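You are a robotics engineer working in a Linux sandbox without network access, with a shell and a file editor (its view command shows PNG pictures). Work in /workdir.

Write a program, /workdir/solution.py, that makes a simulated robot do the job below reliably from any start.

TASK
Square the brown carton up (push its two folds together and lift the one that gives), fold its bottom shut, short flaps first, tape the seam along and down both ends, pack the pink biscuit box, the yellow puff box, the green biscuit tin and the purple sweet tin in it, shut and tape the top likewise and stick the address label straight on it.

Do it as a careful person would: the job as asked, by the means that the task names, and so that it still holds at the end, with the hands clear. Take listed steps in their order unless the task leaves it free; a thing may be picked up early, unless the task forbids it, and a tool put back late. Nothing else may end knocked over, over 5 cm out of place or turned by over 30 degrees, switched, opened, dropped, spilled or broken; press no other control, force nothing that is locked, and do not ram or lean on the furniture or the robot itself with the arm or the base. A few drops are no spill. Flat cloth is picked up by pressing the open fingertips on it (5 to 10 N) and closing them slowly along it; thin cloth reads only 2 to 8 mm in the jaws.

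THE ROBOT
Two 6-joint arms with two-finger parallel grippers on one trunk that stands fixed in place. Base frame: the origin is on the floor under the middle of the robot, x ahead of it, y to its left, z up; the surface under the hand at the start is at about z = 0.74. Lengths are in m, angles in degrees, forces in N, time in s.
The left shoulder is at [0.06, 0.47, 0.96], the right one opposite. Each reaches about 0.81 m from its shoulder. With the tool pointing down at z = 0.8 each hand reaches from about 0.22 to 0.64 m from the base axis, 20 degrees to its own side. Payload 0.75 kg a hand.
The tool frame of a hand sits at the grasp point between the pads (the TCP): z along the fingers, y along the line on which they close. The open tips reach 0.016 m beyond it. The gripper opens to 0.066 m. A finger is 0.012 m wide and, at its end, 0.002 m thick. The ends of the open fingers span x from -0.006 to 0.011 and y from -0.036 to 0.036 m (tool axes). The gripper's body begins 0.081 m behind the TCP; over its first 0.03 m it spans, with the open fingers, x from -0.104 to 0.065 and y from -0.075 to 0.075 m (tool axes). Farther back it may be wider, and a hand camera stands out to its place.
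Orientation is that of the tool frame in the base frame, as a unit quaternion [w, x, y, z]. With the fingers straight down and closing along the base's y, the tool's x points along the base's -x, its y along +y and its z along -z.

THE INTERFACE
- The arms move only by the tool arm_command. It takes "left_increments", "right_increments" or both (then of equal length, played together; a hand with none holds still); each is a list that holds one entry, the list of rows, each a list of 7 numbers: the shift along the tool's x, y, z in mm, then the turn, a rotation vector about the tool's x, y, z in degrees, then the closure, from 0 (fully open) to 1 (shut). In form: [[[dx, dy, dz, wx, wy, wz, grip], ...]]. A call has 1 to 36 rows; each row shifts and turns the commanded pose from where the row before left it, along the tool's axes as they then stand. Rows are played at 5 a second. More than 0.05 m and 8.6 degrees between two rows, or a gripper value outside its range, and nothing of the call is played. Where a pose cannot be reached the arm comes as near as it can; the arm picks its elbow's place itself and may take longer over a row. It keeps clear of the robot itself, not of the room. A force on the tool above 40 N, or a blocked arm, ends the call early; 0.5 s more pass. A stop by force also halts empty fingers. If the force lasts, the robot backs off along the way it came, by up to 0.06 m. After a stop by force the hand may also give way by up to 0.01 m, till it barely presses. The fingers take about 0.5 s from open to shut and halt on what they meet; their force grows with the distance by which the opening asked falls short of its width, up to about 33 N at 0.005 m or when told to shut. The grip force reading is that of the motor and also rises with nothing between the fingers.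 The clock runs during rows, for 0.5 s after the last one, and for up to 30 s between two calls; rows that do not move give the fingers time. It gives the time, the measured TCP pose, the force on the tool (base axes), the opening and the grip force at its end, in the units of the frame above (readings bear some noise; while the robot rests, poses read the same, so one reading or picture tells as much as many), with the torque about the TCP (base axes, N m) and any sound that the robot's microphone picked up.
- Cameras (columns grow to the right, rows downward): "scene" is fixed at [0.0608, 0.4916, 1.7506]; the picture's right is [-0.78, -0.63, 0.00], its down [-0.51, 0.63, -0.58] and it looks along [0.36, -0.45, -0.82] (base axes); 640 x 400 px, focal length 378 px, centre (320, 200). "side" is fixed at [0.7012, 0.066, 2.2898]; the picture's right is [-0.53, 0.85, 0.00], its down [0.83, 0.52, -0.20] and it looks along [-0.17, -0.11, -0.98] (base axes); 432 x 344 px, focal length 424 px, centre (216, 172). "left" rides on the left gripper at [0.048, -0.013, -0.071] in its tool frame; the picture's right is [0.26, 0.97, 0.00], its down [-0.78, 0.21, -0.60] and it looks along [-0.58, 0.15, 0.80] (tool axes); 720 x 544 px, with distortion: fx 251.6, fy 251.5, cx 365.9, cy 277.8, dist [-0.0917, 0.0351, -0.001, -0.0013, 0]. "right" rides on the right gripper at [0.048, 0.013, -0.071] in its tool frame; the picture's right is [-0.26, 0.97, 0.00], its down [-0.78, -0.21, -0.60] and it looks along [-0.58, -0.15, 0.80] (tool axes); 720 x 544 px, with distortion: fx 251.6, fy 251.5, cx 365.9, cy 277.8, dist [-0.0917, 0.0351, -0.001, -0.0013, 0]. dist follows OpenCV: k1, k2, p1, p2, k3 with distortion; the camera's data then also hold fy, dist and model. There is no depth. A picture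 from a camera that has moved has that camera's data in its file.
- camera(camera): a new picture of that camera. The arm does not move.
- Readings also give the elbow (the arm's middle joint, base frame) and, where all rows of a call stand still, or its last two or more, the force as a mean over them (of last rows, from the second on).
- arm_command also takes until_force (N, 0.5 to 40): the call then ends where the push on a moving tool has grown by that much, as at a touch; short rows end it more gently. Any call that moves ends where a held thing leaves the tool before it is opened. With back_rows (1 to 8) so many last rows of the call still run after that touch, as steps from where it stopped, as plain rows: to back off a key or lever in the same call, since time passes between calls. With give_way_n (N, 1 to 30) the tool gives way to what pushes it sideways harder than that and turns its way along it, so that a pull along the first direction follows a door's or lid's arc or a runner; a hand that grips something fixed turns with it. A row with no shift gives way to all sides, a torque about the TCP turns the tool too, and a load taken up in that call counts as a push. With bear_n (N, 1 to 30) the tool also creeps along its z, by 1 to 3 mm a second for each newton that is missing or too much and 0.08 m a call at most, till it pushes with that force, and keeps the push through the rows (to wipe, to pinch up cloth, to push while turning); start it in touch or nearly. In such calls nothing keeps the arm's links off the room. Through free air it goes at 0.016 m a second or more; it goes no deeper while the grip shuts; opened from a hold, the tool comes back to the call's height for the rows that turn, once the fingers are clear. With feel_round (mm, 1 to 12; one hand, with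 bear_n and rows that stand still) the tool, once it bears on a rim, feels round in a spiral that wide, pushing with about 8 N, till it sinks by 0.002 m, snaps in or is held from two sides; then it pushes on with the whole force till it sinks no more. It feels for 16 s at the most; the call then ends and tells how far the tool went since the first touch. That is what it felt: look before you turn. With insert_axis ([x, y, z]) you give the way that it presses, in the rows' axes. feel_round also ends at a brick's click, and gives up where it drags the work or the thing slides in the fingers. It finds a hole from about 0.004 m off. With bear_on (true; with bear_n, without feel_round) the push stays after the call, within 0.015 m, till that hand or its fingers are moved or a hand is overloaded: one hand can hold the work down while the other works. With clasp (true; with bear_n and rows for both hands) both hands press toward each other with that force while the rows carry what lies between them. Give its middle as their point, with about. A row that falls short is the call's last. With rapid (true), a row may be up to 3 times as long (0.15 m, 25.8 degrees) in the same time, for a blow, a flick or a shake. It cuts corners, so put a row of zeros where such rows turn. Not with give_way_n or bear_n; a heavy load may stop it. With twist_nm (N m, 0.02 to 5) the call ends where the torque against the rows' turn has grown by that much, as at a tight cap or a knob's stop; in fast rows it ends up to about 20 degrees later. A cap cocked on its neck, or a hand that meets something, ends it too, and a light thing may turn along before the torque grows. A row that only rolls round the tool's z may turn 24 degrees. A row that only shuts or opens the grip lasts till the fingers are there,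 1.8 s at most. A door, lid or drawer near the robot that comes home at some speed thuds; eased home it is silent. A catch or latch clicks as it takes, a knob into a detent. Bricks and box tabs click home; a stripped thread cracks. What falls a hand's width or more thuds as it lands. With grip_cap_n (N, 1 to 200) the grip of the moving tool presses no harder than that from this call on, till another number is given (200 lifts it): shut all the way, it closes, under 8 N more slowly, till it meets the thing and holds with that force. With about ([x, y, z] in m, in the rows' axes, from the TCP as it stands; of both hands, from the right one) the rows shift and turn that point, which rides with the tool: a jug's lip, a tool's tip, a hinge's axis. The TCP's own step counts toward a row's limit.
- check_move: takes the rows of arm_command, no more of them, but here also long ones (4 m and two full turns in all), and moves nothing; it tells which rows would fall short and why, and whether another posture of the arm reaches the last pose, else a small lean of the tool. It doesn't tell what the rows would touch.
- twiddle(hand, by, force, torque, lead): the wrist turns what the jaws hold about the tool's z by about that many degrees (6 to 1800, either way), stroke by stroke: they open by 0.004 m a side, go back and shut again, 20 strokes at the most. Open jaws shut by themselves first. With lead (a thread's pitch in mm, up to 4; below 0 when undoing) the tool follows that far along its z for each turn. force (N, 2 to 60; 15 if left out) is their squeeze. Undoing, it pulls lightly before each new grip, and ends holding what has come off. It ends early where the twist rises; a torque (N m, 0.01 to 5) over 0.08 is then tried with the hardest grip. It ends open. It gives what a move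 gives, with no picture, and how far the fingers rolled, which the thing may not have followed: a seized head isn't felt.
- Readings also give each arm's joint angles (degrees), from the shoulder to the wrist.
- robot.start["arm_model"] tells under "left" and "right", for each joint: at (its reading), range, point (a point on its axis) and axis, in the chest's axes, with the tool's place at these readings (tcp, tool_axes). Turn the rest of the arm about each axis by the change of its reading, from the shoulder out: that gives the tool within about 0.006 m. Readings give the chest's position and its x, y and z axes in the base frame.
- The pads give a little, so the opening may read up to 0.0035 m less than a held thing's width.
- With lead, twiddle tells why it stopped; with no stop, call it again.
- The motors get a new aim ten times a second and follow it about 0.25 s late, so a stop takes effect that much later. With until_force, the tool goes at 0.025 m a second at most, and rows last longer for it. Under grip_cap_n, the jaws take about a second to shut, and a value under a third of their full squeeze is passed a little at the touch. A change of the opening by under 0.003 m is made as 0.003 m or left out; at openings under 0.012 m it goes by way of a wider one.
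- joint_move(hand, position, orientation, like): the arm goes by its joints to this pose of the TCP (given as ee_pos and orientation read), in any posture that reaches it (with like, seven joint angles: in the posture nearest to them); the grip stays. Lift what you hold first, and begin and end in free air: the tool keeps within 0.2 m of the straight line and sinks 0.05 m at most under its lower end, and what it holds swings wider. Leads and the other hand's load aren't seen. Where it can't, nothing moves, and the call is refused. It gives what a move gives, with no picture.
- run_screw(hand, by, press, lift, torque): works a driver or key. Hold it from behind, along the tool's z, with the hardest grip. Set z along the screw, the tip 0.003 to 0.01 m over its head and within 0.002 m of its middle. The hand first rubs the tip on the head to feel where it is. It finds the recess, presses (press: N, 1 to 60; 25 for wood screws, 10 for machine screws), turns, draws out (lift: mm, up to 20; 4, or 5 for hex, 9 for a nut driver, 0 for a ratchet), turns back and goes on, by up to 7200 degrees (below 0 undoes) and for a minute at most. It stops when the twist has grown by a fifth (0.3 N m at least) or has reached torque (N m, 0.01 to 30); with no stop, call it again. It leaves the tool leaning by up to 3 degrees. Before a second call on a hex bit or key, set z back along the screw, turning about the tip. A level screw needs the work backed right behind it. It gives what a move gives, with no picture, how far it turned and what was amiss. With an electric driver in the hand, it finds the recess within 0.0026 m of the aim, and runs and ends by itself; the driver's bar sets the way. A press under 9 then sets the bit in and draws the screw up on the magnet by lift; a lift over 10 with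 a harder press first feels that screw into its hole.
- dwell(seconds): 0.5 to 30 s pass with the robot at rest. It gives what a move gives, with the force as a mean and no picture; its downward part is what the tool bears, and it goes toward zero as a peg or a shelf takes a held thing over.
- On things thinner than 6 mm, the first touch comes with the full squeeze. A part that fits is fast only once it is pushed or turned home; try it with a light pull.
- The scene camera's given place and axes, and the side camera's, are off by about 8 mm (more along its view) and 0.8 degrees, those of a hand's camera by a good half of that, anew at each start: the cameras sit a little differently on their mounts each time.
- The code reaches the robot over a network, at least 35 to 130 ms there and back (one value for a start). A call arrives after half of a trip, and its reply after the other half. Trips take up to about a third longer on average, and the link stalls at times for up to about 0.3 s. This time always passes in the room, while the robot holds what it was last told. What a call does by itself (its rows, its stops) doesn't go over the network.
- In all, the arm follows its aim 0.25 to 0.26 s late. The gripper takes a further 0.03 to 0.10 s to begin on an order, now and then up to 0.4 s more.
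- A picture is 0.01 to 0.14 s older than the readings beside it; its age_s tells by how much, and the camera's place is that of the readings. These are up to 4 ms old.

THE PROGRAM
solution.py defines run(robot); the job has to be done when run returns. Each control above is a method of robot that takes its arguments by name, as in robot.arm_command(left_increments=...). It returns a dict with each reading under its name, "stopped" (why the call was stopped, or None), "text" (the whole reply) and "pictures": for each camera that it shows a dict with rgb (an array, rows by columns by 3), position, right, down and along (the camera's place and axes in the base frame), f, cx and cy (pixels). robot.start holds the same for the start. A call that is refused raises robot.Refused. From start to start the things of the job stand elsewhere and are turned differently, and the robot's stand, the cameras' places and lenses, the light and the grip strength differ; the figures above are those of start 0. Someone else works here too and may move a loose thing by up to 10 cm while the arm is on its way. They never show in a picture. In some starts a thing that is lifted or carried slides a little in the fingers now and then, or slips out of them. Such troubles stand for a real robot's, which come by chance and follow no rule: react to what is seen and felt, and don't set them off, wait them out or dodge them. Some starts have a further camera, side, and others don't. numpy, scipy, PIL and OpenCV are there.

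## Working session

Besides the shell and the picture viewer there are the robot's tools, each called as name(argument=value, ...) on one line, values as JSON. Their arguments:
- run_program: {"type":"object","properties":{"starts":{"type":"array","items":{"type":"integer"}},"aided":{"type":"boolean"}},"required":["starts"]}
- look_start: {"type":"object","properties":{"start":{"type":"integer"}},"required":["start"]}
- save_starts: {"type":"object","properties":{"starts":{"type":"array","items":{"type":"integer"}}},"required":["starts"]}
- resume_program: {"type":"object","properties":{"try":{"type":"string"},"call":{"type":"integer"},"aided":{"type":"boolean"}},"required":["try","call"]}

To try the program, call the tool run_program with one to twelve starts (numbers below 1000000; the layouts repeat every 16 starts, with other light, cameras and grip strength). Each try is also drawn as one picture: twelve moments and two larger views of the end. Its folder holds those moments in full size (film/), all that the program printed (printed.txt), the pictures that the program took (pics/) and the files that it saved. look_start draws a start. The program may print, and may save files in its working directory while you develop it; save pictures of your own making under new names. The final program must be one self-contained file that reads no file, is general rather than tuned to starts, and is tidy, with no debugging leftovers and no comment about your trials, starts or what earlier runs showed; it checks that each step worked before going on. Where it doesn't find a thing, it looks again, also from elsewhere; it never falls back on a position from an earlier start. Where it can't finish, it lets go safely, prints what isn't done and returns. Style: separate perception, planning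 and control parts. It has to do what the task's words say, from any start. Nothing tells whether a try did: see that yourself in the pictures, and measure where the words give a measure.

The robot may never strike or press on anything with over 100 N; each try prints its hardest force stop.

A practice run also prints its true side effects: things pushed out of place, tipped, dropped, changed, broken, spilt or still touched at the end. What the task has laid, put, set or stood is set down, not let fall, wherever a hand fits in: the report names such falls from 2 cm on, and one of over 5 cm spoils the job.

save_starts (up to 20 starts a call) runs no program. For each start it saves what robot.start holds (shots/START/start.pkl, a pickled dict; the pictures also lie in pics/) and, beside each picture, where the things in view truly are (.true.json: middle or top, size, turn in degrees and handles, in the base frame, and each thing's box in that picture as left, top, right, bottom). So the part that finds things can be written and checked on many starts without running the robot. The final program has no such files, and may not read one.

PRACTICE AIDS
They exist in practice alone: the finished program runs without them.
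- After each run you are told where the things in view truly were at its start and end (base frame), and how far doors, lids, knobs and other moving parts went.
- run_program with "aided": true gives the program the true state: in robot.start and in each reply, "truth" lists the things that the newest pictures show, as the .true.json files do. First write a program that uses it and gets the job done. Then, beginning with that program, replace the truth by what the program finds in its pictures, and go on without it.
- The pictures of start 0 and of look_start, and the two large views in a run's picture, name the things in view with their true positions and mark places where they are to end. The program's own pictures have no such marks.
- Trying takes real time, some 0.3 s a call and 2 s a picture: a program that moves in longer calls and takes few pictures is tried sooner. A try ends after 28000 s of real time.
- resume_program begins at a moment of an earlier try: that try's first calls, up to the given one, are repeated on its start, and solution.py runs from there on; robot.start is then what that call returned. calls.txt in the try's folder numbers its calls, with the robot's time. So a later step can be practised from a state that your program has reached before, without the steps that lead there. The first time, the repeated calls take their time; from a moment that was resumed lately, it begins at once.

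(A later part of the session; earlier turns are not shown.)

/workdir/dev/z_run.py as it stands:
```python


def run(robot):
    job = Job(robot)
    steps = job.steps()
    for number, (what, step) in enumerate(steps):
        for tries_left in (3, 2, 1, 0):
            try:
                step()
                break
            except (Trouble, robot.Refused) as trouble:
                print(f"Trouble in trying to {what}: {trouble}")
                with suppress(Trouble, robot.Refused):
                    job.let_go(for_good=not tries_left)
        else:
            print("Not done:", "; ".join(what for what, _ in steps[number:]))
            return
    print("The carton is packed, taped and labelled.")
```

View /workdir/v/a.png

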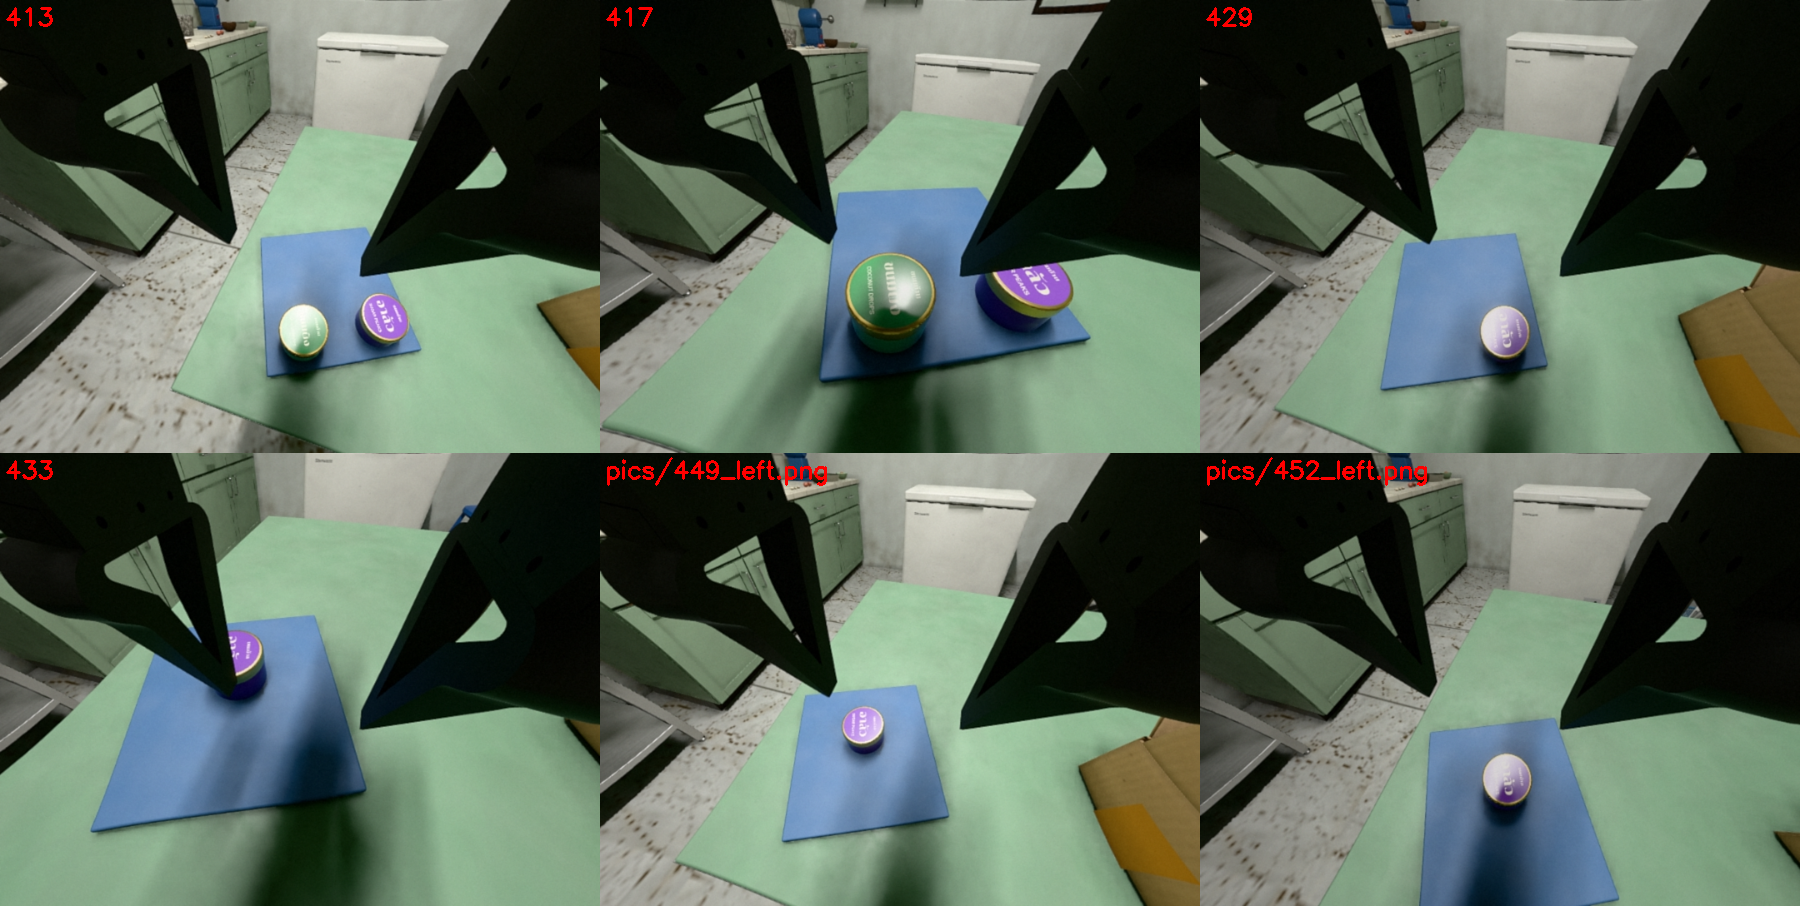

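```bash
cd /workdir/dev; wc -l a_geom.py b_vision.py b_zplan.py c_control.py d_job.py z_run.py; cat d_job.py
```

```text
   200 a_geom.py
   505 b_vision.py
   384 b_zplan.py
   286 c_control.py
   691 d_job.py
    18 z_run.py
  2084 total


# ======================================================================
# The job
# ======================================================================

CALIBRATION_POSTURES = {
    "left": [(51, 18, 100, 58, 60, 28), (56, 36, 79, 50, 43, 38), (50, 44, 59, 43, 90, 53),
             (54, 30, 77, 10, 99, -20), (58, 45, 48, -39, 99, -61), (47, 34, 71, -32, 67, -86),
             (45, 27, 87, -29, 30, -117), (53, 50, 51, -9, 34, -160), (67, 29, 94, -55, 67, -29),
             (40, 46, 55, -164, -39, 21), (50, 44, 59, -137, -90, -127), (57, 52, 49, 138, -58, 46),
             (53, 40, 74, 144, -23, 55), (61, 31, 78, 129, -70, 90), (51, 42, 55, 154, -95, 117),
             (41, 48, 60, 42, 33, 164)],
    "right": [(38, 14, 107, 40, 76, -4), (44, 46, 63, 35, 104, 2), (66, 25, 94, -41, 88, -25),
              (52, 49, 51, -38, 92, -84), (64, 48, 58, -45, 48, -155), (36, 35, 74, -14, 35, -150),
              (43, 18, 102, -59, 30, -84), (51, 34, 82, -124, -47, -102), (57, 40, 60, -153, -90, -110),
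              (37, 35, 76, -164, -24, 6), (66, 31, 85, 159, -21, -6), (50, 43, 55, 148, -49, 30),
              (42, 39, 65, 161, -93, 102), (62, 20, 101, 124, -66, 119), (55, 28, 97, 65, 35, 36),
              (54, 38, 75, 11, 29, 164)]}
SURVEY = ((0.43, 0.37, 0, 5), (0.33, 0.37, 0, 0), (0.5, 0.33, -40, 25),        # x, y, azimuth, tilt
          (0.34, 0.38, -60, 15), (0.45, 0.52, 20, 5), (0.6, 0.4, 0, 25))
CLOSE_LOOKS = ((0, 5, 0.25), (0, 0, 0.34), (40, 15, 0.33), (-40, 15, 0.33))     # azimuth, tilt, distance
SQUEEZES = ((0.02, 15), (0.017, 17), (0.023, 17))       # opening of the right fingers, force
LANES = (0.0, -0.007, 0.007)                            # how far beside the seam the roller aims
TAPING_PLACE = flat_pose(0.40, -0.038, 51)              # aslant, to spare the right shoulder at the far end
HANDLE_WIDTHS, ROLL_WIDTHS = (0.019, 0.034), (0.043, 0.064)
BOTH_OPEN = dict.fromkeys(SIDE, OPEN)
BOTH_POINTED = dict.fromkeys(SIDE, closure(0.002))


def require(condition, otherwise):
    if not condition:
        raise Trouble(otherwise)


def is_near(A, B, distance, degrees=180):
    D = inv(A) @ B
    return np.linalg.norm(D[:2, 3]) < distance and abs(heading(D[:3, 0])) <= degrees


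def outlooks(hand):
    """Target, azimuth, tilt and distance of views that cover a hand's side of the table."""
    return [((x, y * SIDE[hand], TABLE + 0.04), azimuth * SIDE[hand], tilt, 0.33) for x, y, azimuth, tilt in SURVEY]


def both(pose_of):
    return {hand: pose_of(hand) for hand in SIDE}


class Job:
    """The steps of the job. Each looks first, and raises Trouble unless it sees or feels that it has worked."""

    def __init__(self, robot):
        self.body = Body(robot)
        self.left, self.right = self.body.arms.values()
        self.carton = None
        self.things = {}
        self.squeezes = cycle(SQUEEZES)
        self.lanes = deque(LANES)
        self.lane_tried = False
        self.gun_home = None
        self.label_taken = False

    def steps(self):
        def shutting(side):
            return [(f"fold the short flaps of the {side}", self.fold_short_flaps),
                    (f"fold the long flaps of the {side}", self.fold_long_flaps), (f"tape the {side}", self.tape_seam)]

        return [("find the carton", self.calibrate), ("find the other things", self.survey),
                ("square the carton up", self.square_up), ("stand it bottom up", self.stand_up), *shutting("bottom"),
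                ("set the carton straight", self.set_straight), ("turn it over", self.turn_over),
                ("open its flaps wide", self.spread_flaps),
                *((f"pack the {name}", partial(self.pack, name)) for name in BOXES + TINS),
                *shutting("top"), ("stick the label on", self.stick_label), ("take the hands away", self.park)]

    # ---- looking

    def calibrate(self):
        body, views = self.body, []
        for hand in SIDE:
            body.place(hand, forward(hand, PARK))
        for hand, postures in CALIBRATION_POSTURES.items():
            for posture in postures:
                body.swing(**{hand: [np.array(posture, float)]})
                views += body.views(hand)
            body.swing(**{hand: [PARK]})
        carton = calibrate(views)
        require(carton, "the flat carton is not seen, or it was moved meanwhile")
        for arm in body.arms.values():
            arm.aim, arm.synced = arm.joints, False
        self.expect(carton)

    def survey(self):
        for hand, names in (("left", BOXES + TINS), ("right", (GUN, LABEL))):
            for outlook in outlooks(hand):
                missing = [name for name in names if name not in self.things]
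                if missing:
                    view = self.look(hand, *outlook)
                    found = {name: find_thing(view, name) for name in missing}
                    self.things.update({name: place for name, place in found.items() if place is not None})
        missing = [name for name in (*BOXES, *TINS, GUN, LABEL) if name not in self.things]
        require(not missing, "not seen: " + ", ".join(missing))
        self.body.obstacles["leaflet"] = Obstacle(self.things[LABEL], [(0.11, -0.4, -0.1), (0.4, 0.25, 0.2)])

    def look(self, hand, target, azimuth, tilt, distance):
        self.body.travel({hand: OPEN}, **{hand: [viewpoint(hand, np.array(target), azimuth, tilt, distance)]})
        return self.body.views(hand)[0]

    def see_thing(self, name):
        """Measure a thing from close by, where it was last or else wherever it is found."""
        hand = "left" if name in BOXES + TINS else "right"
        for outlook in [None, *outlooks(hand)]:
            last = self.things[name] if outlook is None else find_thing(self.look(hand, *outlook), name)
            for angles in CLOSE_LOOKS if last is not None else ():
                place = find_thing(self.look(hand, last[:3, 3], *angles), name, last)
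                if place is not None and not is_near(place, last, 0.06):
                    closer = find_thing(self.look(hand, place[:3, 3], *CLOSE_LOOKS[0]), name, place)
                    place = place if closer is None else closer
                if place is not None:
                    self.things[name] = place
                    return place
        raise Trouble(f"the {name} is not seen")

    def expect(self, carton):
        frame = flat_pose(carton.x, carton.y, carton.yaw)
        self.body.obstacles["carton"] = Obstacle(frame, at(inv(frame), np.vstack(carton.solids())))
        self.carton = carton
        return carton

    def see_carton(self, *others, spread=(3, 8, 8, 8, 8), hands=tuple(SIDE)):
        """Measure the carton, which is as expected or like one of the others."""
        target = self.carton.middle[:3, 3]
        for azimuth, tilt, distance in ((50, 30, 0.33), (25, 20, 0.38), (80, 35, 0.38)):
            poses = {hand: [viewpoint(hand, target, -SIDE[hand] * azimuth, tilt, distance)] for hand in hands}
            self.body.travel(dict.fromkeys(hands, OPEN), **poses)
            carton = find_carton(self.body.views(*hands), [self.carton, *others], np.array(spread, float))
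            if carton:
                return self.expect(carton)
        raise Trouble("the carton is not seen as it should be")

    def push_both(self, frame, left, right):
        self.body.press(left=frame[:3, :3] @ left, right=frame[:3, :3] @ right)

    # ---- squaring up

    def square_up(self):
        hands = [shifted(PLANTED, (-0.02, 0.016, 0)), shifted(in_rising_fold(2), (-0.02, -0.016, 0))]
        places = [flat_pose(x, y, 0) for x in (0.45, 0.465, 0.475) for y in (0.03, 0.045, 0.015, 0.06, 0.052, 0, -0.02)]
        place = roomiest(places, hands, self.things)
        room = min(0.004, room_at(place, hands, self.things) - 0.005)
        for _ in range(9):
            others = [Carton.lying_on(self.carton.base, shear) for shear in (FLAT, 65, 35)]
            carton = self.see_carton(*others, spread=(15, 0, 0, 0, 0))
            if abs(carton.shear) < 18:
                return
            if carton.shear < 79:
                self.raise_walls()
            elif is_near(carton.base, place, 0.014, 4) and room_at(carton.base, hands, self.things) > room:
                self.pop_open(*next(self.squeezes))
            else:
                self.drag_flat(place)
        raise Trouble("the carton does not stay open")

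    def drag_flat(self, place):
        body, base = self.body, self.carton.base

        def tips(hand, frame, up):
            return within_reach(hand, raised(frame @ on_flat_carton(hand), up))

        way = [blend(base, place, t) for t in (0.25, 0.5, 0.75, 1)]
        body.approach(0.12, BOTH_OPEN, **both(lambda h: [tips(h, base, 0.1), tips(h, base, 0.008), tips(h, place, 0)]))
        sunk = body.feel_down(*SIDE)
        body.press(left=-6 * Z, right=-6 * Z)
        body.move(0.06, **both(lambda h: [tips(h, frame, 0.008 - sunk[h]) for frame in way]))
        lag = np.mean([(arm.goal - arm.pose)[:3, 3] for arm in body.arms.values()], axis=0) * (1, 1, 0)
        body.move(0.03, **both(lambda h: shifted(body.arms[h].goal, lag)))
        body.press(left=0, right=0)
        body.move(0.04, **both(lambda h: tips(h, place, 0.012)))
        body.move(0.15, **both(lambda h: tips(h, place, 0.1)))
        self.expect(Carton.lying_on(place, FLAT))

    def bend(self, base, level, right_pose, angles, push, backing=None):
        """Lead the right fold up through some angles, while the left hand backs the low one."""
        self.push_both(base, (0, -push[0], -1.5), (0, push[0], -push[1]))
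        right = [within_reach("right", raised(base @ right_pose(angle), level["right"]))
                 for angle in np.linspace(*angles, 6)[1:]]
        left = {} if backing is None else {"left": raised(base @ backing, level["left"])}
        self.body.move(0.05, right=right, **left)

    def reach_folds(self, base, right, opening, feeling):
        """Come down beside both folds. Returns how much higher than expected the feeling hands find the table."""
        self.body.approach(0.12, {"left": closure(STOP_OPENING), "right": closure(opening)},
                           left=[base @ shifted(PLANTED, (0, 0.016, up)) for up in (0.11, 0.007)],
                           right=[base @ shifted(right, (0, -0.016, up)) for up in (0.11, 0.007)])
        sunk = self.body.feel_down(*feeling)
        require(min(sunk.values()) > 0, "the fingers have come down on something")
        return both(lambda h: 0.007 - sunk.get(h, sunk["left"]))

    def spread_of_hands(self):
        """How much farther apart the hands are than they would be on the folds of a carton that follows them."""
        return ((self.left.pose - self.left.goal) - (self.right.pose - self.right.goal))[1, 3]

    def pop_open(self, opening, force):
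        """Push the folds together and lift the right one, till the creases keep the walls a little apart."""
        body, base = self.body, self.carton.base @ pose(-0.02 * X)
        aside, fold = flat_pose(0.43, min(base[1, 3], -0.04), 0), partial(in_rising_fold, opening=opening)
        level = self.reach_folds(base, fold(2), opening, SIDE)
        self.push_both(base, (0, -5, -2), (0, 5, -1.5))
        body.move(0.02, left=raised(base @ PLANTED, level["left"]), right=raised(base @ fold(2), level["right"]))
        self.bend(base, level, fold, (2, 11), (5, 0), PLANTED)
        require(self.spread_of_hands() > -0.011, "the folds are not between the fingers")
        for angles, push in (((11, 11), (9, 0.5)), ((11, 11), (12, 1)), ((11, 12), (force, 1)), ((12, 20), (force, 2)),
                             ((20, 24), (11, 2)), ((24, 45), (7, 2))):
            self.bend(base, level, fold, angles, push, PLANTED)
        gave = abs(self.spread_of_hands()) < 0.014
        way = ((base, (45, 48), (6, 3), SKIMMING), (aside, (48, 50), (6, 3), SKIMMING),
               (aside, (50, 62), (6, 3), LEANING), (aside, (62, 85), (5, 5), LEANING),
               (aside, (85, 62), (3, 2), LEANING), (aside, (62, 50), (3, 1), SKIMMING),
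               (base, (50, 50), (3, 1), SKIMMING), (base, (50, 22), (0, 0), PLANTED))
        for frame, *stage in way if gave else [(base, (45, 3), (3, 0), PLANTED)]:
            self.bend(frame, level, fold, *stage)
        body.press(left=0, right=0)
        body.move(0.08, **both(lambda h: [shifted(body.arms[h].goal, (0, 0.015 * SIDE[h], up)) for up in (0.004, 0.1)]))
        self.expect(Carton.lying_on(self.carton.base, 68 if gave else FLAT))

    def raise_walls(self):
        """Bend the walls well past square, so that they spring back to about square."""
        body, base, angle = self.body, self.carton.base, 90 - self.carton.shear
        aside, half_up = flat_pose(0.45, min(base[1, 3], -0.04), 0), max(angle, 50)
        level = self.reach_folds(base, round_rising_fold(angle, 0.008), 0.055, ["left"])
        body.move(0.025, left=raised(base @ PLANTED, level["left"]),
                  right=raised(base @ round_rising_fold(angle, 0.008), level["right"]))
        way = ((base, (angle, angle), (4, 1), PLANTED), (base, (angle, half_up), (7, 3), PLANTED),
               (base, (half_up, half_up), (7, 3), SKIMMING), (aside, (half_up, half_up), (7, 3), SKIMMING),
               (aside, (half_up, 72), (7, 5), LEANING), (aside, (72, 90), (5, 8), LEANING))
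        for frame, *stage in way:
            self.bend(frame, level, round_rising_fold, *stage)
        body.press(left=0, right=(0, 4, -12))
        body.move(0.05, left=shifted(self.left.goal, (0, 0.012, 0.015)), right=self.right.goal)
        body.move(0.15, left=[shifted(self.left.goal, d) for d in ((0, 0.01, 0.07), (0, 0.13, 0.13))])
        for angles, push in (((90, 107), (3, 9)), ((107, 121), (1, 6)), ((121, 136), (0, 4)), ((136, 97), (0, 3))):
            self.bend(aside, level, round_rising_fold, angles, push)
        body.press(left=0, right=0)
        body.move(0.05, right=[shifted(self.right.goal, (0, -back, up)) for back, up in ((0.01, 0.012), (0.06, 0.016))])
        body.move(0.15, right=shifted(self.right.goal, (0, -0.02, 0.07)))
        self.expect(Carton.lying_on(aside, 9))

    def stand_up(self):
        """Take the carton by its short bottom flaps and stand it on the open top ones."""
        body, carton = self.body, self.carton
        if carton.stance != "lying":
            carton = self.see_carton(Carton.lying_on(flat_pose(0.45, -0.02, 0), 9), spread=(8, 0, 0, 0, 0))
        if carton.stance == "lying":
            standing = Carton.standing("bottom up", flat_pose(0.37, -0.015, 0), (0, 0, 0, 0))
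            way = [blend(carton.middle, standing.middle, a / 90) for a in range(0, 91, 10)]
            for frame, a in zip(way, range(0, 91, 10)):
                frame[2, 3] = TABLE + 0.012 + (HALF_HEIGHT + FLAP) * sind(a) + (HALF_WIDTH + CARD) * cosd(a)
            pinch = both(lambda h: carton.rim @ pinching_short_flap(h, carton.shear))
< truncated lines 266-427 >
...poses[-1] @ pose(-0.1 * Z)
        body.move(0.05, right=[within_reach("right", T) for T in (clear, raised(clear, 0.04))])

    def run_tape(self, rim):
        """Roll the tape up the right end, along the seam and down the left end, and cut it by tipping the gun."""
        body, right = self.body, self.right
        wall, top = END_WALL + ROLLER_RADIUS, 0.0015 + ROLLER_RADIUS
        lane = rim @ pose((self.lanes[0], 0, 0)) @ GUN_DROOP
        straight, miss = right.width, np.zeros(3)

        def roll(speed, along, up, *way, end=0):
            """Pressing on an end wall levers the jaws open; the opening tells how far the gun has turned in them."""
            twist = pose(R=rot_z(end * np.clip((right.width - straight) / OPENING_PER_TWIST, 0, 14)))
            body.press(right=rim[:3, :3] @ (0, along, up))
            body.move(speed, right=[lane @ shifted(with_roller(*place), -miss) @ inv(twist) for place in way])
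            return at(inv(lane) @ right.pose @ twist, right.push_point) - (0, *way[-1][:2])

        def along_end(end, *way):
            for off, up, pitch, force in way:
                error = roll(0.03, -end * force, 0, (end * (wall + off), up, pitch, 11 * (end > 0)), end=end)
                miss[:] = np.clip(miss + error * (0.7, 0, 0.5), -0.012, 0.012)

        def along_seam(*way):
            for y, pitch, down in way:
                error = roll(0.04, 3, -down, (y, top, pitch))
                require(error[2] > (-0.009 if y < 0.07 else -0.05), "the roller is not on top of the carton")
                miss[:] = np.clip((miss[0] + 0.7 * error[0], 0, -error[2]), -0.01, 0.012)

        right.push_point = at(inv(GUN_GRASP), ROLLER[:3, 3])
        body.approach(0.12, right=[lane @ with_roller(*place) for place in (
            (-0.15, 0.06, -45), (-0.14, -0.028, -76), (-wall, 0, -85), (-0.05, top, -25), (0.1, top, 0),
            (wall, 0, 35, 11))])
        body.press(left=rim[:3, :3] @ (0, -3, -18))
        body.hold(2, left=OPEN)
        along_end(-1, (0.008, -0.028, -76, 0), (0, -0.028, -76, 7), (0, -0.016, -81, 7), (0, -0.004, -85, 7))
        roll(0.03, 2, 2, (-wall, 0.012, -75), (-END_WALL - 0.004, top + 0.008, -50), end=-1)
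        miss[1:] = 0
        roll(0.03, 1, 0, (-END_WALL + 0.006, top + 0.012, -38))
        roll(0.03, 2, -3, (-END_WALL + 0.008, top, -35))
        along_seam((-0.095, -30, 9), (-0.05, -25, 9))
        body.press(left=0)
        body.move(0.08, left=rim @ astride_seam(0.025))
        body.move(0.08, {"left": closure(0.002)}, left=[rim @ beside_seam(0.03), rim @ beside_seam(0.008)])
        body.press(left=-15 * Z)
        body.move(0.04, left=rim @ beside_seam(0))
        along_seam((0.01, -25, 9), (0.06, -22, 9), (0.094, -12, 9))
        roll(0.03, 0, 0, (0.105, top + 0.005, -5), (wall + 0.008, top + 0.003, 30, 9))
        along_end(1, (0.014, -0.003, 35, 0), (0.008, -0.006, 35, 0), (0, -0.007, 35, 7), (0, -0.014, 32, 7),
                  (0, -0.022, 28, 7), (0, -0.03, 24, 7))
        roll(0.02, -6, 0, (wall, -0.03, 0, 6), end=1)
        roll(0.04, 0, 0, (wall + 0.03, -0.03, 0), (wall + 0.03, 0.04, -10), end=1)
        body.press(left=0)
        body.move(0.1, left=rim @ beside_seam(0.05))
        body.move(0.06, right=rim @ with_roller(0, 0.09, -20))
        right.push_point = FINGERTIP

    def seam_is_taped(self):
        rim = self.carton.rim
        faces = {"top": (rim @ pose(0.0015 * Z), 0.104),
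                 **both(lambda h: (rim @ pose((0, SIDE[h] * END_WALL, -0.02), rot_x(-90 * SIDE[h])), 0.009))}
        seen = {name: [] for name in faces}
        for turn, tilt in ((0, 30), (-15, 42), (20, 36)):
            for hand, s in SIDE.items():
                azimuth = self.carton.yaw - s * (90 - turn) - 20 * (s < 0)
                view = self.look(hand, at(rim, (0, 0.08 * s, 0)), azimuth, tilt, 0.24)
                for name in ("top", hand):
                    seen[name].append(tape_cover(view, *faces[name]))
            if all(np.mean(np.fmax.reduce(covers) == 1) > 0.95 for covers in seen.values()):
                return True
        return False

    # ---- turning over

    def set_straight(self):
        places = [flat_pose(0.38, y, yaw) for yaw in (0, 8, 16) for y in (-0.02, -0.01, -0.03, 0, -0.04)]
        self.see_carton(spread=(2, 0, 0, 0, 0))
        self.drag_carton(roomiest(places, [on_end_wall(hand, 0.083, 10, 90, 0, 0.01) for hand in SIDE], self.things))

    def drag_carton(self, place):
        """Drag the standing carton to a place between the fingertips."""
        body = self.body

        def tips(hand, frame, off=0.0, up=0.0):
            return within_reach(hand, frame @ on_end_wall(hand, up, 40, 90, -0.7 * heading(frame[:3, 0]), off), 0.583)

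        for _ in range(3):
            middle = self.carton.middle
            if is_near(middle, place, 0.015, 5):
                return
            body.approach(0.1, BOTH_POINTED, **both(lambda h: [tips(h, middle, 0.025, 0.1), tips(h, middle, 0.02)]))
            body.move(0.04, **both(lambda h: tips(h, middle)))
            end = self.expect(Carton.standing(self.carton.stance, place, self.carton.flaps)).middle
            for frame in (blend(middle, end, t) for t in np.linspace(0, 1, 5)):
                self.push_both(frame, -6 * Y, 6 * Y)
                body.move(0.08, **both(lambda h: tips(h, frame)))
            body.press(left=0, right=0)
            body.move(0.08, **both(lambda h: [tips(h, end, 0.015), tips(h, end, 0.025, 0.1)]))
            self.see_carton(spread=(2, 0, 0, 0, 0))
        require(is_near(self.carton.middle, place, 0.02, 7), "the carton does not follow the fingers")

    def turn_over(self):
        """Hold the carton by its ends between the fingertips, and roll it over."""
        body = self.body
        if self.carton.stance == "bottom up":
            place = flat_pose(self.carton.x, self.carton.y, self.carton.yaw)

            def tips(*way):
                return both(lambda h: [place @ on_end_wall(h, up, rise, roll, 0, off) for up, rise, roll, off in way])

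            rolling = [(0.19, 3, roll, 0) for roll in range(90, 271, 30)]
            body.approach(0.1, BOTH_POINTED,
                          **tips((0.2, 25, 90, 0.02), (0.095, 12, 90, 0.011), *rolling, (0.083, 9, 270, 0)))
            body.move(0.04, **tips((0.095, 10, 90, 0)))
            self.push_both(place, -7 * Y, 7 * Y)
            body.hold(2, **BOTH_POINTED)
            body.move(0.09, **tips(*rolling, (0.095, 9, 270, 0)))
            body.move(0.03, **tips((0.083, 10, 270, 0)))
            self.expect(Carton.standing("upright", place, (0, 0, 0, 0)))
            body.press(left=0, right=0)
            body.move(0.04, **tips((0.083, 10, 270, 0.008), (0.11, 10, 270, 0.016)))
            body.move(0.15, **tips((0.22, 5, 270, 0.04)))
        self.see_carton()

    def spread_flaps(self):
        """Bend the long flaps outward, so that a hand fits between them."""
        body, rim = self.body, self.carton.rim
        body.approach(0.1, BOTH_POINTED, **both(lambda h: [rim @ raised(inside_long_flap(h, angle), up)
                                                           for angle, up in ((-20, 0.06), (-15, 0), (80, 0))]))
        for start, end, outward, down in ((-15, 20, 1, 0), (20, 50, 1, 1), (50, 80, 0, 2)):
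            self.push_both(rim, (-outward, 0, -down), (outward, 0, -down))
            body.move(0.05, **both(lambda h: [rim @ inside_long_flap(h, a) for a in np.linspace(start, end, 4)]))
        body.press(left=0, right=0)
        body.move(0.1, **both(lambda h: [rim @ inside_long_flap(h, 50), rim @ inside_long_flap(h, 20),
                                         rim @ shifted(inside_long_flap(h, 20), (0, 0.05 * SIDE[h], 0.1))]))
        self.expect(self.carton.with_flaps(-30, -30, 0, 0))
        carton = self.see_carton(self.carton.with_flaps(0, 0, 0, 0), spread=(3, 15, 15, 8, 8))
        require(max(carton.flaps[:2]) < -10, "a long flap is still in the way")

    # ---- packing and labelling

    def pack(self, name):
        body, left = self.body, self.left
        body.travel(right=PARK)
        hold, size = gripping_goods(name), (BOX_SIZE if name in BOXES else TIN_SIZE)
        rim, place = self.carton.rim, place_in_carton(name)
        way_in = [within_reach("left", rim @ shifted(place, (-inward * place[0, 3], 0, up)) @ hold, 0.585)
                  for inward, up in ((1, 0.1 - place[2, 3] + size[2]), (0.6, 0.1), (0.1, 0.02), (0, 0))]

        def grasp_of(place):
            turn = wrap(heading(place[:3, 0]) + 70, 180) - 70 if name in BOXES else 0
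            return flat_pose(*place[:2, 3], turn, place[2, 3]) @ hold

        grasp = grasp_of(self.see_thing(name))
        for _ in range(3):
            body.approach(0.15, {"left": OPEN}, left=[within_reach("left", raised(grasp, 0.13)), raised(grasp, 0.05),
                                                      grasp, *carrying(grasp, way_in[0]), *way_in])
            seen = find_thing(body.views("left")[0], name, self.things[name])
            if seen is None:
                break
            grasp, before, self.things[name] = grasp_of(seen), grasp, seen
            if is_near(grasp, before, 0.015, 10):
                break
            body.move(0.15, left=within_reach("left", raised(before, 0.13)))
        body.move(0.06, left=[raised(grasp, 0.03), grasp])
        body.hold(6, cap=9, left=SHUT)
        require(abs(left.width - size[1] + 0.001) < 0.004, f"the {name} is not in the fingers")
        left.held = block(inv(hold), size, (0, 0, -size[2] / 2))
        body.move(0.13, left=[*carrying(grasp, way_in[0]), *way_in[:2]])
        require(left.width > size[1] - 0.006, f"the {name} has slipped out")
        body.move(0.08, left=way_in[2])
        body.move(0.04, left=way_in[3])
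        require(left.width > size[1] - 0.006, f"the {name} has slipped out")
        left.held = NOTHING
        body.hold(3, left=closure(size[1] + 0.007))
        body.move(0.1, left=way_in[2::-1])

    def stick_label(self):
        body = self.body
        if not len(self.right.held):
            if not is_near(self.see_carton(spread=(2, 0, 0, 0, 0)).middle, TAPING_PLACE, 0.04, 15):
                self.drag_carton(TAPING_PLACE)
            if not self.label_taken or self.see_label_on(self.carton.rim) is None:
                self.take_label()
        if len(self.right.held):
            self.lay_label()
        else:
            self.hold_label_down()
        self.dab(-0.02, -0.042)
        body.press(left=0)
        body.move(0.1, left=self.carton.rim @ on_label(0, 0.08))
        stuck = self.see_label_on(self.see_carton(spread=(2, 0, 0, 0, 0)).rim)
        require(stuck is not None, "the label is not seen on the carton")
        require(abs(wrap(heading(stuck[:3, 0]) - self.carton.yaw - 90, 180)) < 8, "the label is askew")

    def take_label(self):
        body, label = self.body, self.see_thing(LABEL)
        body.approach(0.08, {"right": closure(0.026)}, right=[
            label @ pinching_label(*place) for place in ((-0.09, 0.07), (-0.075, 0), (-0.045, 0), (-0.035, 0.15, 80))])
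        body.move(0.04, right=label @ pinching_label(-0.045, 0))
        body.hold(4, cap=200, right=SHUT)
        self.label_taken, self.right.held = True, LABEL_OUTLINE
        body.move(0.03, right=[label @ pinching_label(-0.043, 0.02), label @ pinching_label(-0.038, 0.05)])
        body.move(0.05, right=[label @ pinching_label(-0.038, 0.1, 65), label @ pinching_label(-0.038, 0.15, 80)])

    def lay_label(self):
        """Let the label's far end down on the carton, hold it there with the left hand, and slip the right one off."""
        body, turn = self.body, np.zeros(3)

        def laying(*way):
            return [within_reach("right", self.carton.rim @ laying_label(*place, turn), 0.59) for place in way]

        for _ in range(3):
            rim = self.carton.rim
            body.approach(0.08, right=laying((-0.04, 0.15), (-0.026, 0.085), (-0.042, 0.008)))
            if is_near(rim, self.see_carton(spread=(2, 0, 0, 0, 0), hands=["left"]).rim, 0.01, 3):
                break
            body.move(0.08, right=raised(self.right.goal, 0.05))
        self.right.held = NOTHING
        hanging = find_hanging_label(body.views("left")[0],
                                     pose(at(self.right.pose, FINGERTIP), rim[:3, :3] @ rot_z(90) @ rot_y(35)))
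        if hanging is not None:
            turn = np.clip(np.degrees(np.cross(X, (inv(self.carton.rim) @ hanging)[:3, 1])), -15, 15)
        body.move(0.04, right=laying((-0.026, 0.085), (-0.024, 0.06), (-0.036, 0.035), (-0.042, 0.008)))
        self.hold_label_down()
        body.move(0.03, {"right": closure(0.012)}, right=laying((-0.042, 0.011)))
        body.hold(3, right=closure(0.012))
        body.move(0.03, right=laying((-0.085, 0.016)))
        body.move(0.1, right=within_reach("right", rim @ touch((-0.08, -0.13, 0.08), tool(90, 45, 90), FINGERTIP)))

    def hold_label_down(self):
        self.body.approach(0.08, {"left": closure(0.04)},
                           left=[self.carton.rim @ on_label(*place) for place in ((0.06, 0.07), (0.045, 0.012))])
        self.dab(0.045, 0.01)

    def see_label_on(self, rim):
        for azimuth, tilt in ((-50, 15), (-10, 25), (-90, 30)):
            view = self.look("left", at(rim, (-0.03, 0, 0)), azimuth, tilt, 0.24)
            stuck = find_shape(view, white, label_shape, [pose((rim[2, 3] + 0.002) * Z)], 180)
            if stuck is not None and is_near(rim, stuck, 0.06):
                return stuck
        return None

    def dab(self, *places):
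        """Press the label on at some places along it, and stay on the last."""
        rim = self.carton.rim
        for along in places:
            self.body.press(left=0)
            self.body.move(0.06, left=[raised(self.left.goal, 0.01), rim @ on_label(along, 0.012)])
            self.body.press(left=-7 * Z)
            self.body.move(0.03, left=rim @ on_label(along, 0.001))

    # ---- ending, and getting out of trouble

    def park(self):
        empty = [hand for hand, arm in self.body.arms.items() if not len(arm.held)]
        self.body.travel(dict.fromkeys(empty, OPEN), left=PARK, right=PARK)

    def let_go(self, for_good):
        """Lift the hands off the work, lay the tape gun back and park. The label is kept if the step is tried again."""
        body = self.body
        body.press(left=0, right=0)
        for hand, arm in body.arms.items():
            arm.push_point = FINGERTIP
            if not (arm.held is GUN_OUTLINE and arm.width > 0.015 or arm.held is LABEL_OUTLINE and not for_good):
                arm.held, arm.load = NOTHING, NO_LOAD
                body.hold(3, **{hand: closure(arm.width + 0.014)})
            for height in (0.03, 0.05, 0.06):
                with suppress(Trouble):
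                    body.move(0.1, **{hand: within_reach(hand, raised(arm.goal, height))})
        if self.right.held is GUN_OUTLINE:
            self.put_gun_back()
        self.park()
```

```bash
cd /workdir/dev; sed -n 1,260p b_vision.py; cat z_run.py
```

```text
# ======================================================================
# Perception
# ======================================================================

BOXES, TINS = ("pink biscuit box", "yellow puff box"), ("green biscuit tin", "purple sweet tin")
GUN, LABEL = "tape gun", "address label"
CARD, FLAP, HALF_LENGTH, HALF_WIDTH, HALF_HEIGHT, SHORT_DROP = 0.0035, 0.075, 0.11, 0.075, 0.048, 0.004
BOX_SIZE, TIN_SIZE, BOARD = (0.09, 0.052, 0.036), (0.056, 0.056, 0.037), 0.008
LABEL_SIZE, FEEDER_TOP = (0.114, 0.076, 0.0004), TABLE + 0.075
GUN_LYING, GUN_OVERTURNED = (pose((TABLE + 0.029) * Z, rot_x(roll)) for roll in (0, 180))
GUN_ON_EDGE = [pose((TABLE + height) * Z, rot_x(roll) @ rot_z(pitch))
               for height, roll, pitch in ((0.046, 90, 7), (0.05, -90, -22), (0.087, -90, 51))]
GUN_LEANING = [pose((TABLE + 0.055) * Z, rot_x(roll)) for roll in (35, -35, 145, -145)]
TABLE_TINT = np.array([-0.22, -0.2])      # log(red / green) and log(blue / green) in white light
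FLAT = 88.0                               # shear of the flat carton
WORK_AREA = np.array([(0.1, -0.7), (0.85, 0.7)])
CALIBRATION_SPREAD = (0.7, 1, 1, 2.5, 2.5, 2.5, 3, 3, 5, 0.4, 0.4, 0.4)     # joints (degrees), mount (mm, degrees)
CORNERS = np.array([(x, y, z) for x in (-1, 1) for y in (-1, 1) for z in (-1, 1)], float)
RING = np.array([(cosd(a), sind(a), z) for z in (-1, 1) for a in range(0, 360, 15)])


def ramp(value, width):
    return np.clip(value / width, -1, 1)


class View:
    """A hand camera's picture, freed of distortion, with the joint readings that place it."""

    def __init__(self, picture, arm, in_the_way=()):
        self.arm, self.read, self.in_the_way = arm, arm.read.copy(), in_the_way
        self.focal = np.array([picture["f"], picture["fy"]])
        self.centre = np.array([picture["cx"], picture["cy"]])
        lens = np.c_[np.r_[np.diag(self.focal), [[0, 0]]], np.r_[self.centre, 1]]
        rgb = cv2.undistort(np.ascontiguousarray(picture["rgb"]), lens, np.asarray(picture["dist"], float))
        rgb = cv2.GaussianBlur(rgb.astype(np.float32), (0, 0), 0.8) + 6
        self.light = rgb.mean(axis=2)
        self.raw_tint = np.log(rgb[..., ::2] / rgb[..., 1:2])

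    @property
    def pose(self):
        return forward(self.arm.hand, self.read + self.arm.offsets) @ self.arm.mount

    @property
    def tint(self):
        unclipped = np.clip((258 - self.light[..., None]) / 25, 0, 1)
        return np.moveaxis(self.raw_tint - unclipped * self.arm.cast.astype(np.float32), 2, 0)

    @property
    def hidden(self):
        ahead = [solid[at(inv(self.pose), solid)[:, 2] > 0.04] for solid in self.in_the_way]
        hulls = [cv2.convexHull(np.float32(self.project(solid)))[:, 0] for solid in ahead if len(solid)]
        return (paint(hulls, self.light.shape) > 0) | self.arm.blind

    @property
    def lit(self):
        return np.clip((self.light - 24) / 22, 0, 1) * ~self.hidden

    def project(self, points, camera=None):
        camera = self.pose if camera is None else camera
        local = (points - camera[:3, 3]) @ camera[:3, :3]
        return self.centre + self.focal * local[..., :2] / np.maximum(local[..., 2:], 0.02)

    def at_height(self, pixel, z):
        ray = self.pose[:3, :3] @ np.r_[(pixel - self.centre) / self.focal, 1]
        return self.pose[:3, 3] + ray * (z - self.pose[2, 3]) / min(ray[2], -0.05)


def sample(image, pixels):
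    return map_coordinates(image, [pixels[..., 1], pixels[..., 0]], order=1)


def learn_camera(arm, views):
    """A camera's colour cast from the table's green, and the part of its picture that the fingers hide."""
    tints = np.vstack([view.raw_tint[::6, ::6][view.light[::6, ::6] > 80] for view in views])
    table = TABLE_TINT
    for width in (0.2, 0.15, 0.1, 0.07, 0.07):
        table = np.median(tints[np.linalg.norm(tints - table, axis=1) < width], axis=0)
    arm.cast = table - TABLE_TINT
    dark = np.uint8(np.percentile([view.light for view in views], 65, axis=0) < 50)
    arm.blind = cv2.dilate(cv2.morphologyEx(dark, cv2.MORPH_OPEN, np.ones((5, 5))), np.ones((9, 9))) > 0


# Colour evidence: +1 on the thing, -1 on its surroundings, 0 where the picture doesn't tell.

def brown(view):
    red, blue = view.tint
    return ramp(np.minimum(red + 0.01, -0.1 - blue), 0.12) * view.lit


def pink(view):
    red, blue = view.tint
    return ramp(np.minimum(red - 0.02, np.minimum(blue + 0.08 + 0.35 * red, 0.9 * red + 0.05 - blue)), 0.08) * view.lit


def yellow(view):
    red, blue = view.tint
    return ramp(np.minimum(np.minimum(red + 0.1, -0.06 - blue), 3 * (0.02 - 0.3 * blue - red)), 0.1) * view.lit


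def sky_blue(view):
    red, blue = view.tint
    return ramp(np.minimum(blue - 0.1, -0.2 - red), 0.12) * view.lit


def blue_or_orange(view):
    """Grey tells nothing here: it may be the tape gun's side plate."""
    red, blue = view.tint
    orange = ramp(np.minimum(red + 0.03, -0.08 - blue), 0.12) * view.lit
    return np.maximum(sky_blue(view), orange) * np.clip((np.hypot(red, blue) - 0.1) / 0.06, 0, 1)


def white(view):
    red, blue = view.tint
    bright = view.light / np.percentile(view.light, 99.5) - 0.68
    return ramp(np.minimum(bright, np.minimum(red + 0.14, blue + 0.22)), 0.08) * ~view.hidden


def glare(view):
    red, blue = view.tint
    bright = view.light / np.percentile(view.light, 99.5) - 0.8
    return ramp(np.minimum(bright, np.minimum(0.12 - np.abs(red - 0.03), 0.2 - np.abs(blue))), 0.06) * ~view.hidden


def block(T, size, centre=(0, 0, 0)):
    return at(T, CORNERS * size / 2 + centre)


def drum(T, size, centre=(0, 0, 0)):
    return at(T, RING * size / 2 + centre)


# Shapes, as convex solids. The goods and the label have their frame in the middle of their top.

def box_shape(T):
    return [block(T, BOX_SIZE, (0, 0, -BOX_SIZE[2] / 2))]


def tin_shape(T):
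    return [drum(T, TIN_SIZE, (0, 0, -TIN_SIZE[2] / 2))]


def label_shape(T):
    return [block(T, LABEL_SIZE)]


def gun_shape(T):
    """The handle and the roll; the nose, the tape to it and the side plate count only once the gun has fallen."""
    solids = [block(T, (0.149, 0.0215, 0.026), (-0.079, -0.0175, 0)),
              drum(T, (0.11, 0.11, 0.047), (0.035, 0.01, 0.002))]
    if not lies_properly(T):
        plate = ((-0.041, 0.022), (-0.041, -0.031), (0.133, -0.052), (0.138, -0.043), (0.064, 0.022))
        solids += [block(T, (0.025, 0.025, 0.05), (0.137, -0.048, 0)),
                   block(T @ pose((0.109, -0.011, 0.002), rot_z(-43)), (0.07, 0.002, 0.047)),
                   at(T, np.array([(x, y, z) for x, y in plate for z in (-0.029, -0.026)]))]
    return solids


def lies_properly(T):
    return T[2, 2] >= 0.98


def is_leaning(T):
    return 0.5 <= abs(T[2, 2]) < 0.98


def is_on_edge(T):
    return abs(T[2, 2]) < 0.5


class Carton:
    """The carton's place, its shear, and the angles of its upper flaps: near, far, left and right."""

    def __init__(self, stance, x, y, yaw, shear, flaps=(0, 0, 0, 0)):
        self.stance, self.x, self.y, self.yaw, self.shear = stance, x, y, yaw, shear
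        self.flaps = np.array(flaps, float)

    @staticmethod
    def lying_on(base, shear):
        x, y, _ = at(base, -HALF_WIDTH * sind(shear) * Y)
        return Carton("lying", x, y, heading(base[:3, 0]), shear)

    @staticmethod
    def standing(stance, place, flaps):
        return Carton(stance, *place[:2, 3], heading(place[:3, 0]), 0.0, flaps)

    def with_flaps(self, *flaps):
        return self.like(np.r_[self.numbers[:4], flaps])

    @property
    def numbers(self):
        return np.r_[self.x, self.y, self.yaw, self.shear, self.flaps]

    def like(self, numbers):
        return Carton(self.stance, *numbers[:4], numbers[4:8])

    @property
    def middle(self):
        """Frame in the middle of the walls: y along the long ones, z toward the upper opening."""
        if self.stance == "lying":
            return pose((self.x, self.y, TABLE + CARD + HALF_WIDTH * cosd(self.shear)), rot_z(self.yaw) @ rot_y(-90))
        legs = FLAP + 0.001 if self.stance == "bottom up" else 0.0025
        return flat_pose(self.x, self.y, self.yaw, TABLE + legs + HALF_HEIGHT)

    @property
    def base(self):
        """Frame on the table, in the middle of the wall that the carton lies on."""
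        return flat_pose(self.x, self.y, self.yaw) @ pose(HALF_WIDTH * sind(self.shear) * Y)

    @property
    def rim(self):
        """Frame in the middle of the upper opening, level with the hinges of the long flaps."""
        return self.middle @ pose(HALF_HEIGHT * Z)

    def solids(self):
        across = np.array([cosd(self.shear), -sind(self.shear), 0])
        outward = np.array([-X, X, np.cross(Z, across), np.cross(across, Z)])
        along = np.array([Y, Y, across, across])
        centres = np.array([-HALF_WIDTH * across, HALF_WIDTH * across, HALF_LENGTH * Y, -HALF_LENGTH * Y])
        centres = centres + outward * CARD / 2
        length = np.repeat([HALF_LENGTH, HALF_WIDTH], 2)[:, None]
        height = np.repeat([HALF_HEIGHT, HALF_HEIGHT - SHORT_DROP], 2)[:, None]
        panels = [(centres, along * length, outward * CARD / 2, height * Z)]
        for end, angles in ((1, self.flaps[:, None]), (-1, np.full((4, 1), 90.0 * (self.stance == "upright")))):
            way, face = end * cosd(angles) * Z - sind(angles) * outward, end * sind(angles) * Z + cosd(angles) * outward
            panels.append((centres + end * height * Z + way * FLAP / 2, along * (length - 0.003), face * CARD / 2,
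                           way * FLAP / 2))
        centre, *halves = (np.vstack(part) for part in zip(*panels))
        return list(at(self.middle, centre[:, None] + CORNERS @ np.stack(halves, axis=1)))


def paint(hulls, shape, scale=1.0):
    mask = np.zeros(shape, np.uint8)
    for hull in hulls:
        cv2.fillConvexPoly(mask, np.int32(np.clip(hull * scale, -2000, 2000) * 16), 1, shift=4)
    return mask


def hulls_of(view, solids, camera=None):
    """The picture's pixels of all corners, and for each solid the numbers of the corners on its outline."""
    pixels = view.project(np.vstack(solids), camera)
    starts = np.cumsum([0] + [len(solid) for solid in solids])
    return pixels, [a + cv2.convexHull(np.float32(pixels[a:b]), returnPoints=False)[:, 0]
                    for a, b in zip(starts, starts[1:])]


class Outline:
    """Points along a model's outline in a view, each matched with the nearest edge of the evidence."""

    def __init__(self, view, evidence, solids, camera, reach):
        pixels, hulls = hulls_of(view, solids, camera)
        first, second = np.concatenate(hulls), np.concatenate([np.roll(hull, -1) for hull in hulls])
        side = pixels[second] - pixels[first]
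        length = np.linalg.norm(side, axis=1)
        counts = np.where(length > 3, np.minimum(np.ceil(length / 6), 80), 0).astype(int)
        edge = np.repeat(np.arange(len(first)), counts)
        share = np.concatenate([(np.arange(n) + 0.5) / max(n, 1) for n in counts])[:, None]
        point = pixels[first[edge]] + share * side[edge]
        normal = side[edge, ::-1] * (1, -1) / length[edge, None]


def run(robot):
    job = Job(robot)
    steps = job.steps()
    for number, (what, step) in enumerate(steps):
        for tries_left in (3, 2, 1, 0):
            try:
                step()
                break
            except (Trouble, robot.Refused) as trouble:
                print(f"Trouble in trying to {what}: {trouble}")
                with suppress(Trouble, robot.Refused):
                    job.let_go(for_good=not tries_left)
        else:
            print("Not done:", "; ".join(what for what, _ in steps[number:]))
            return
    print("The carton is packed, taped and labelled.")
```

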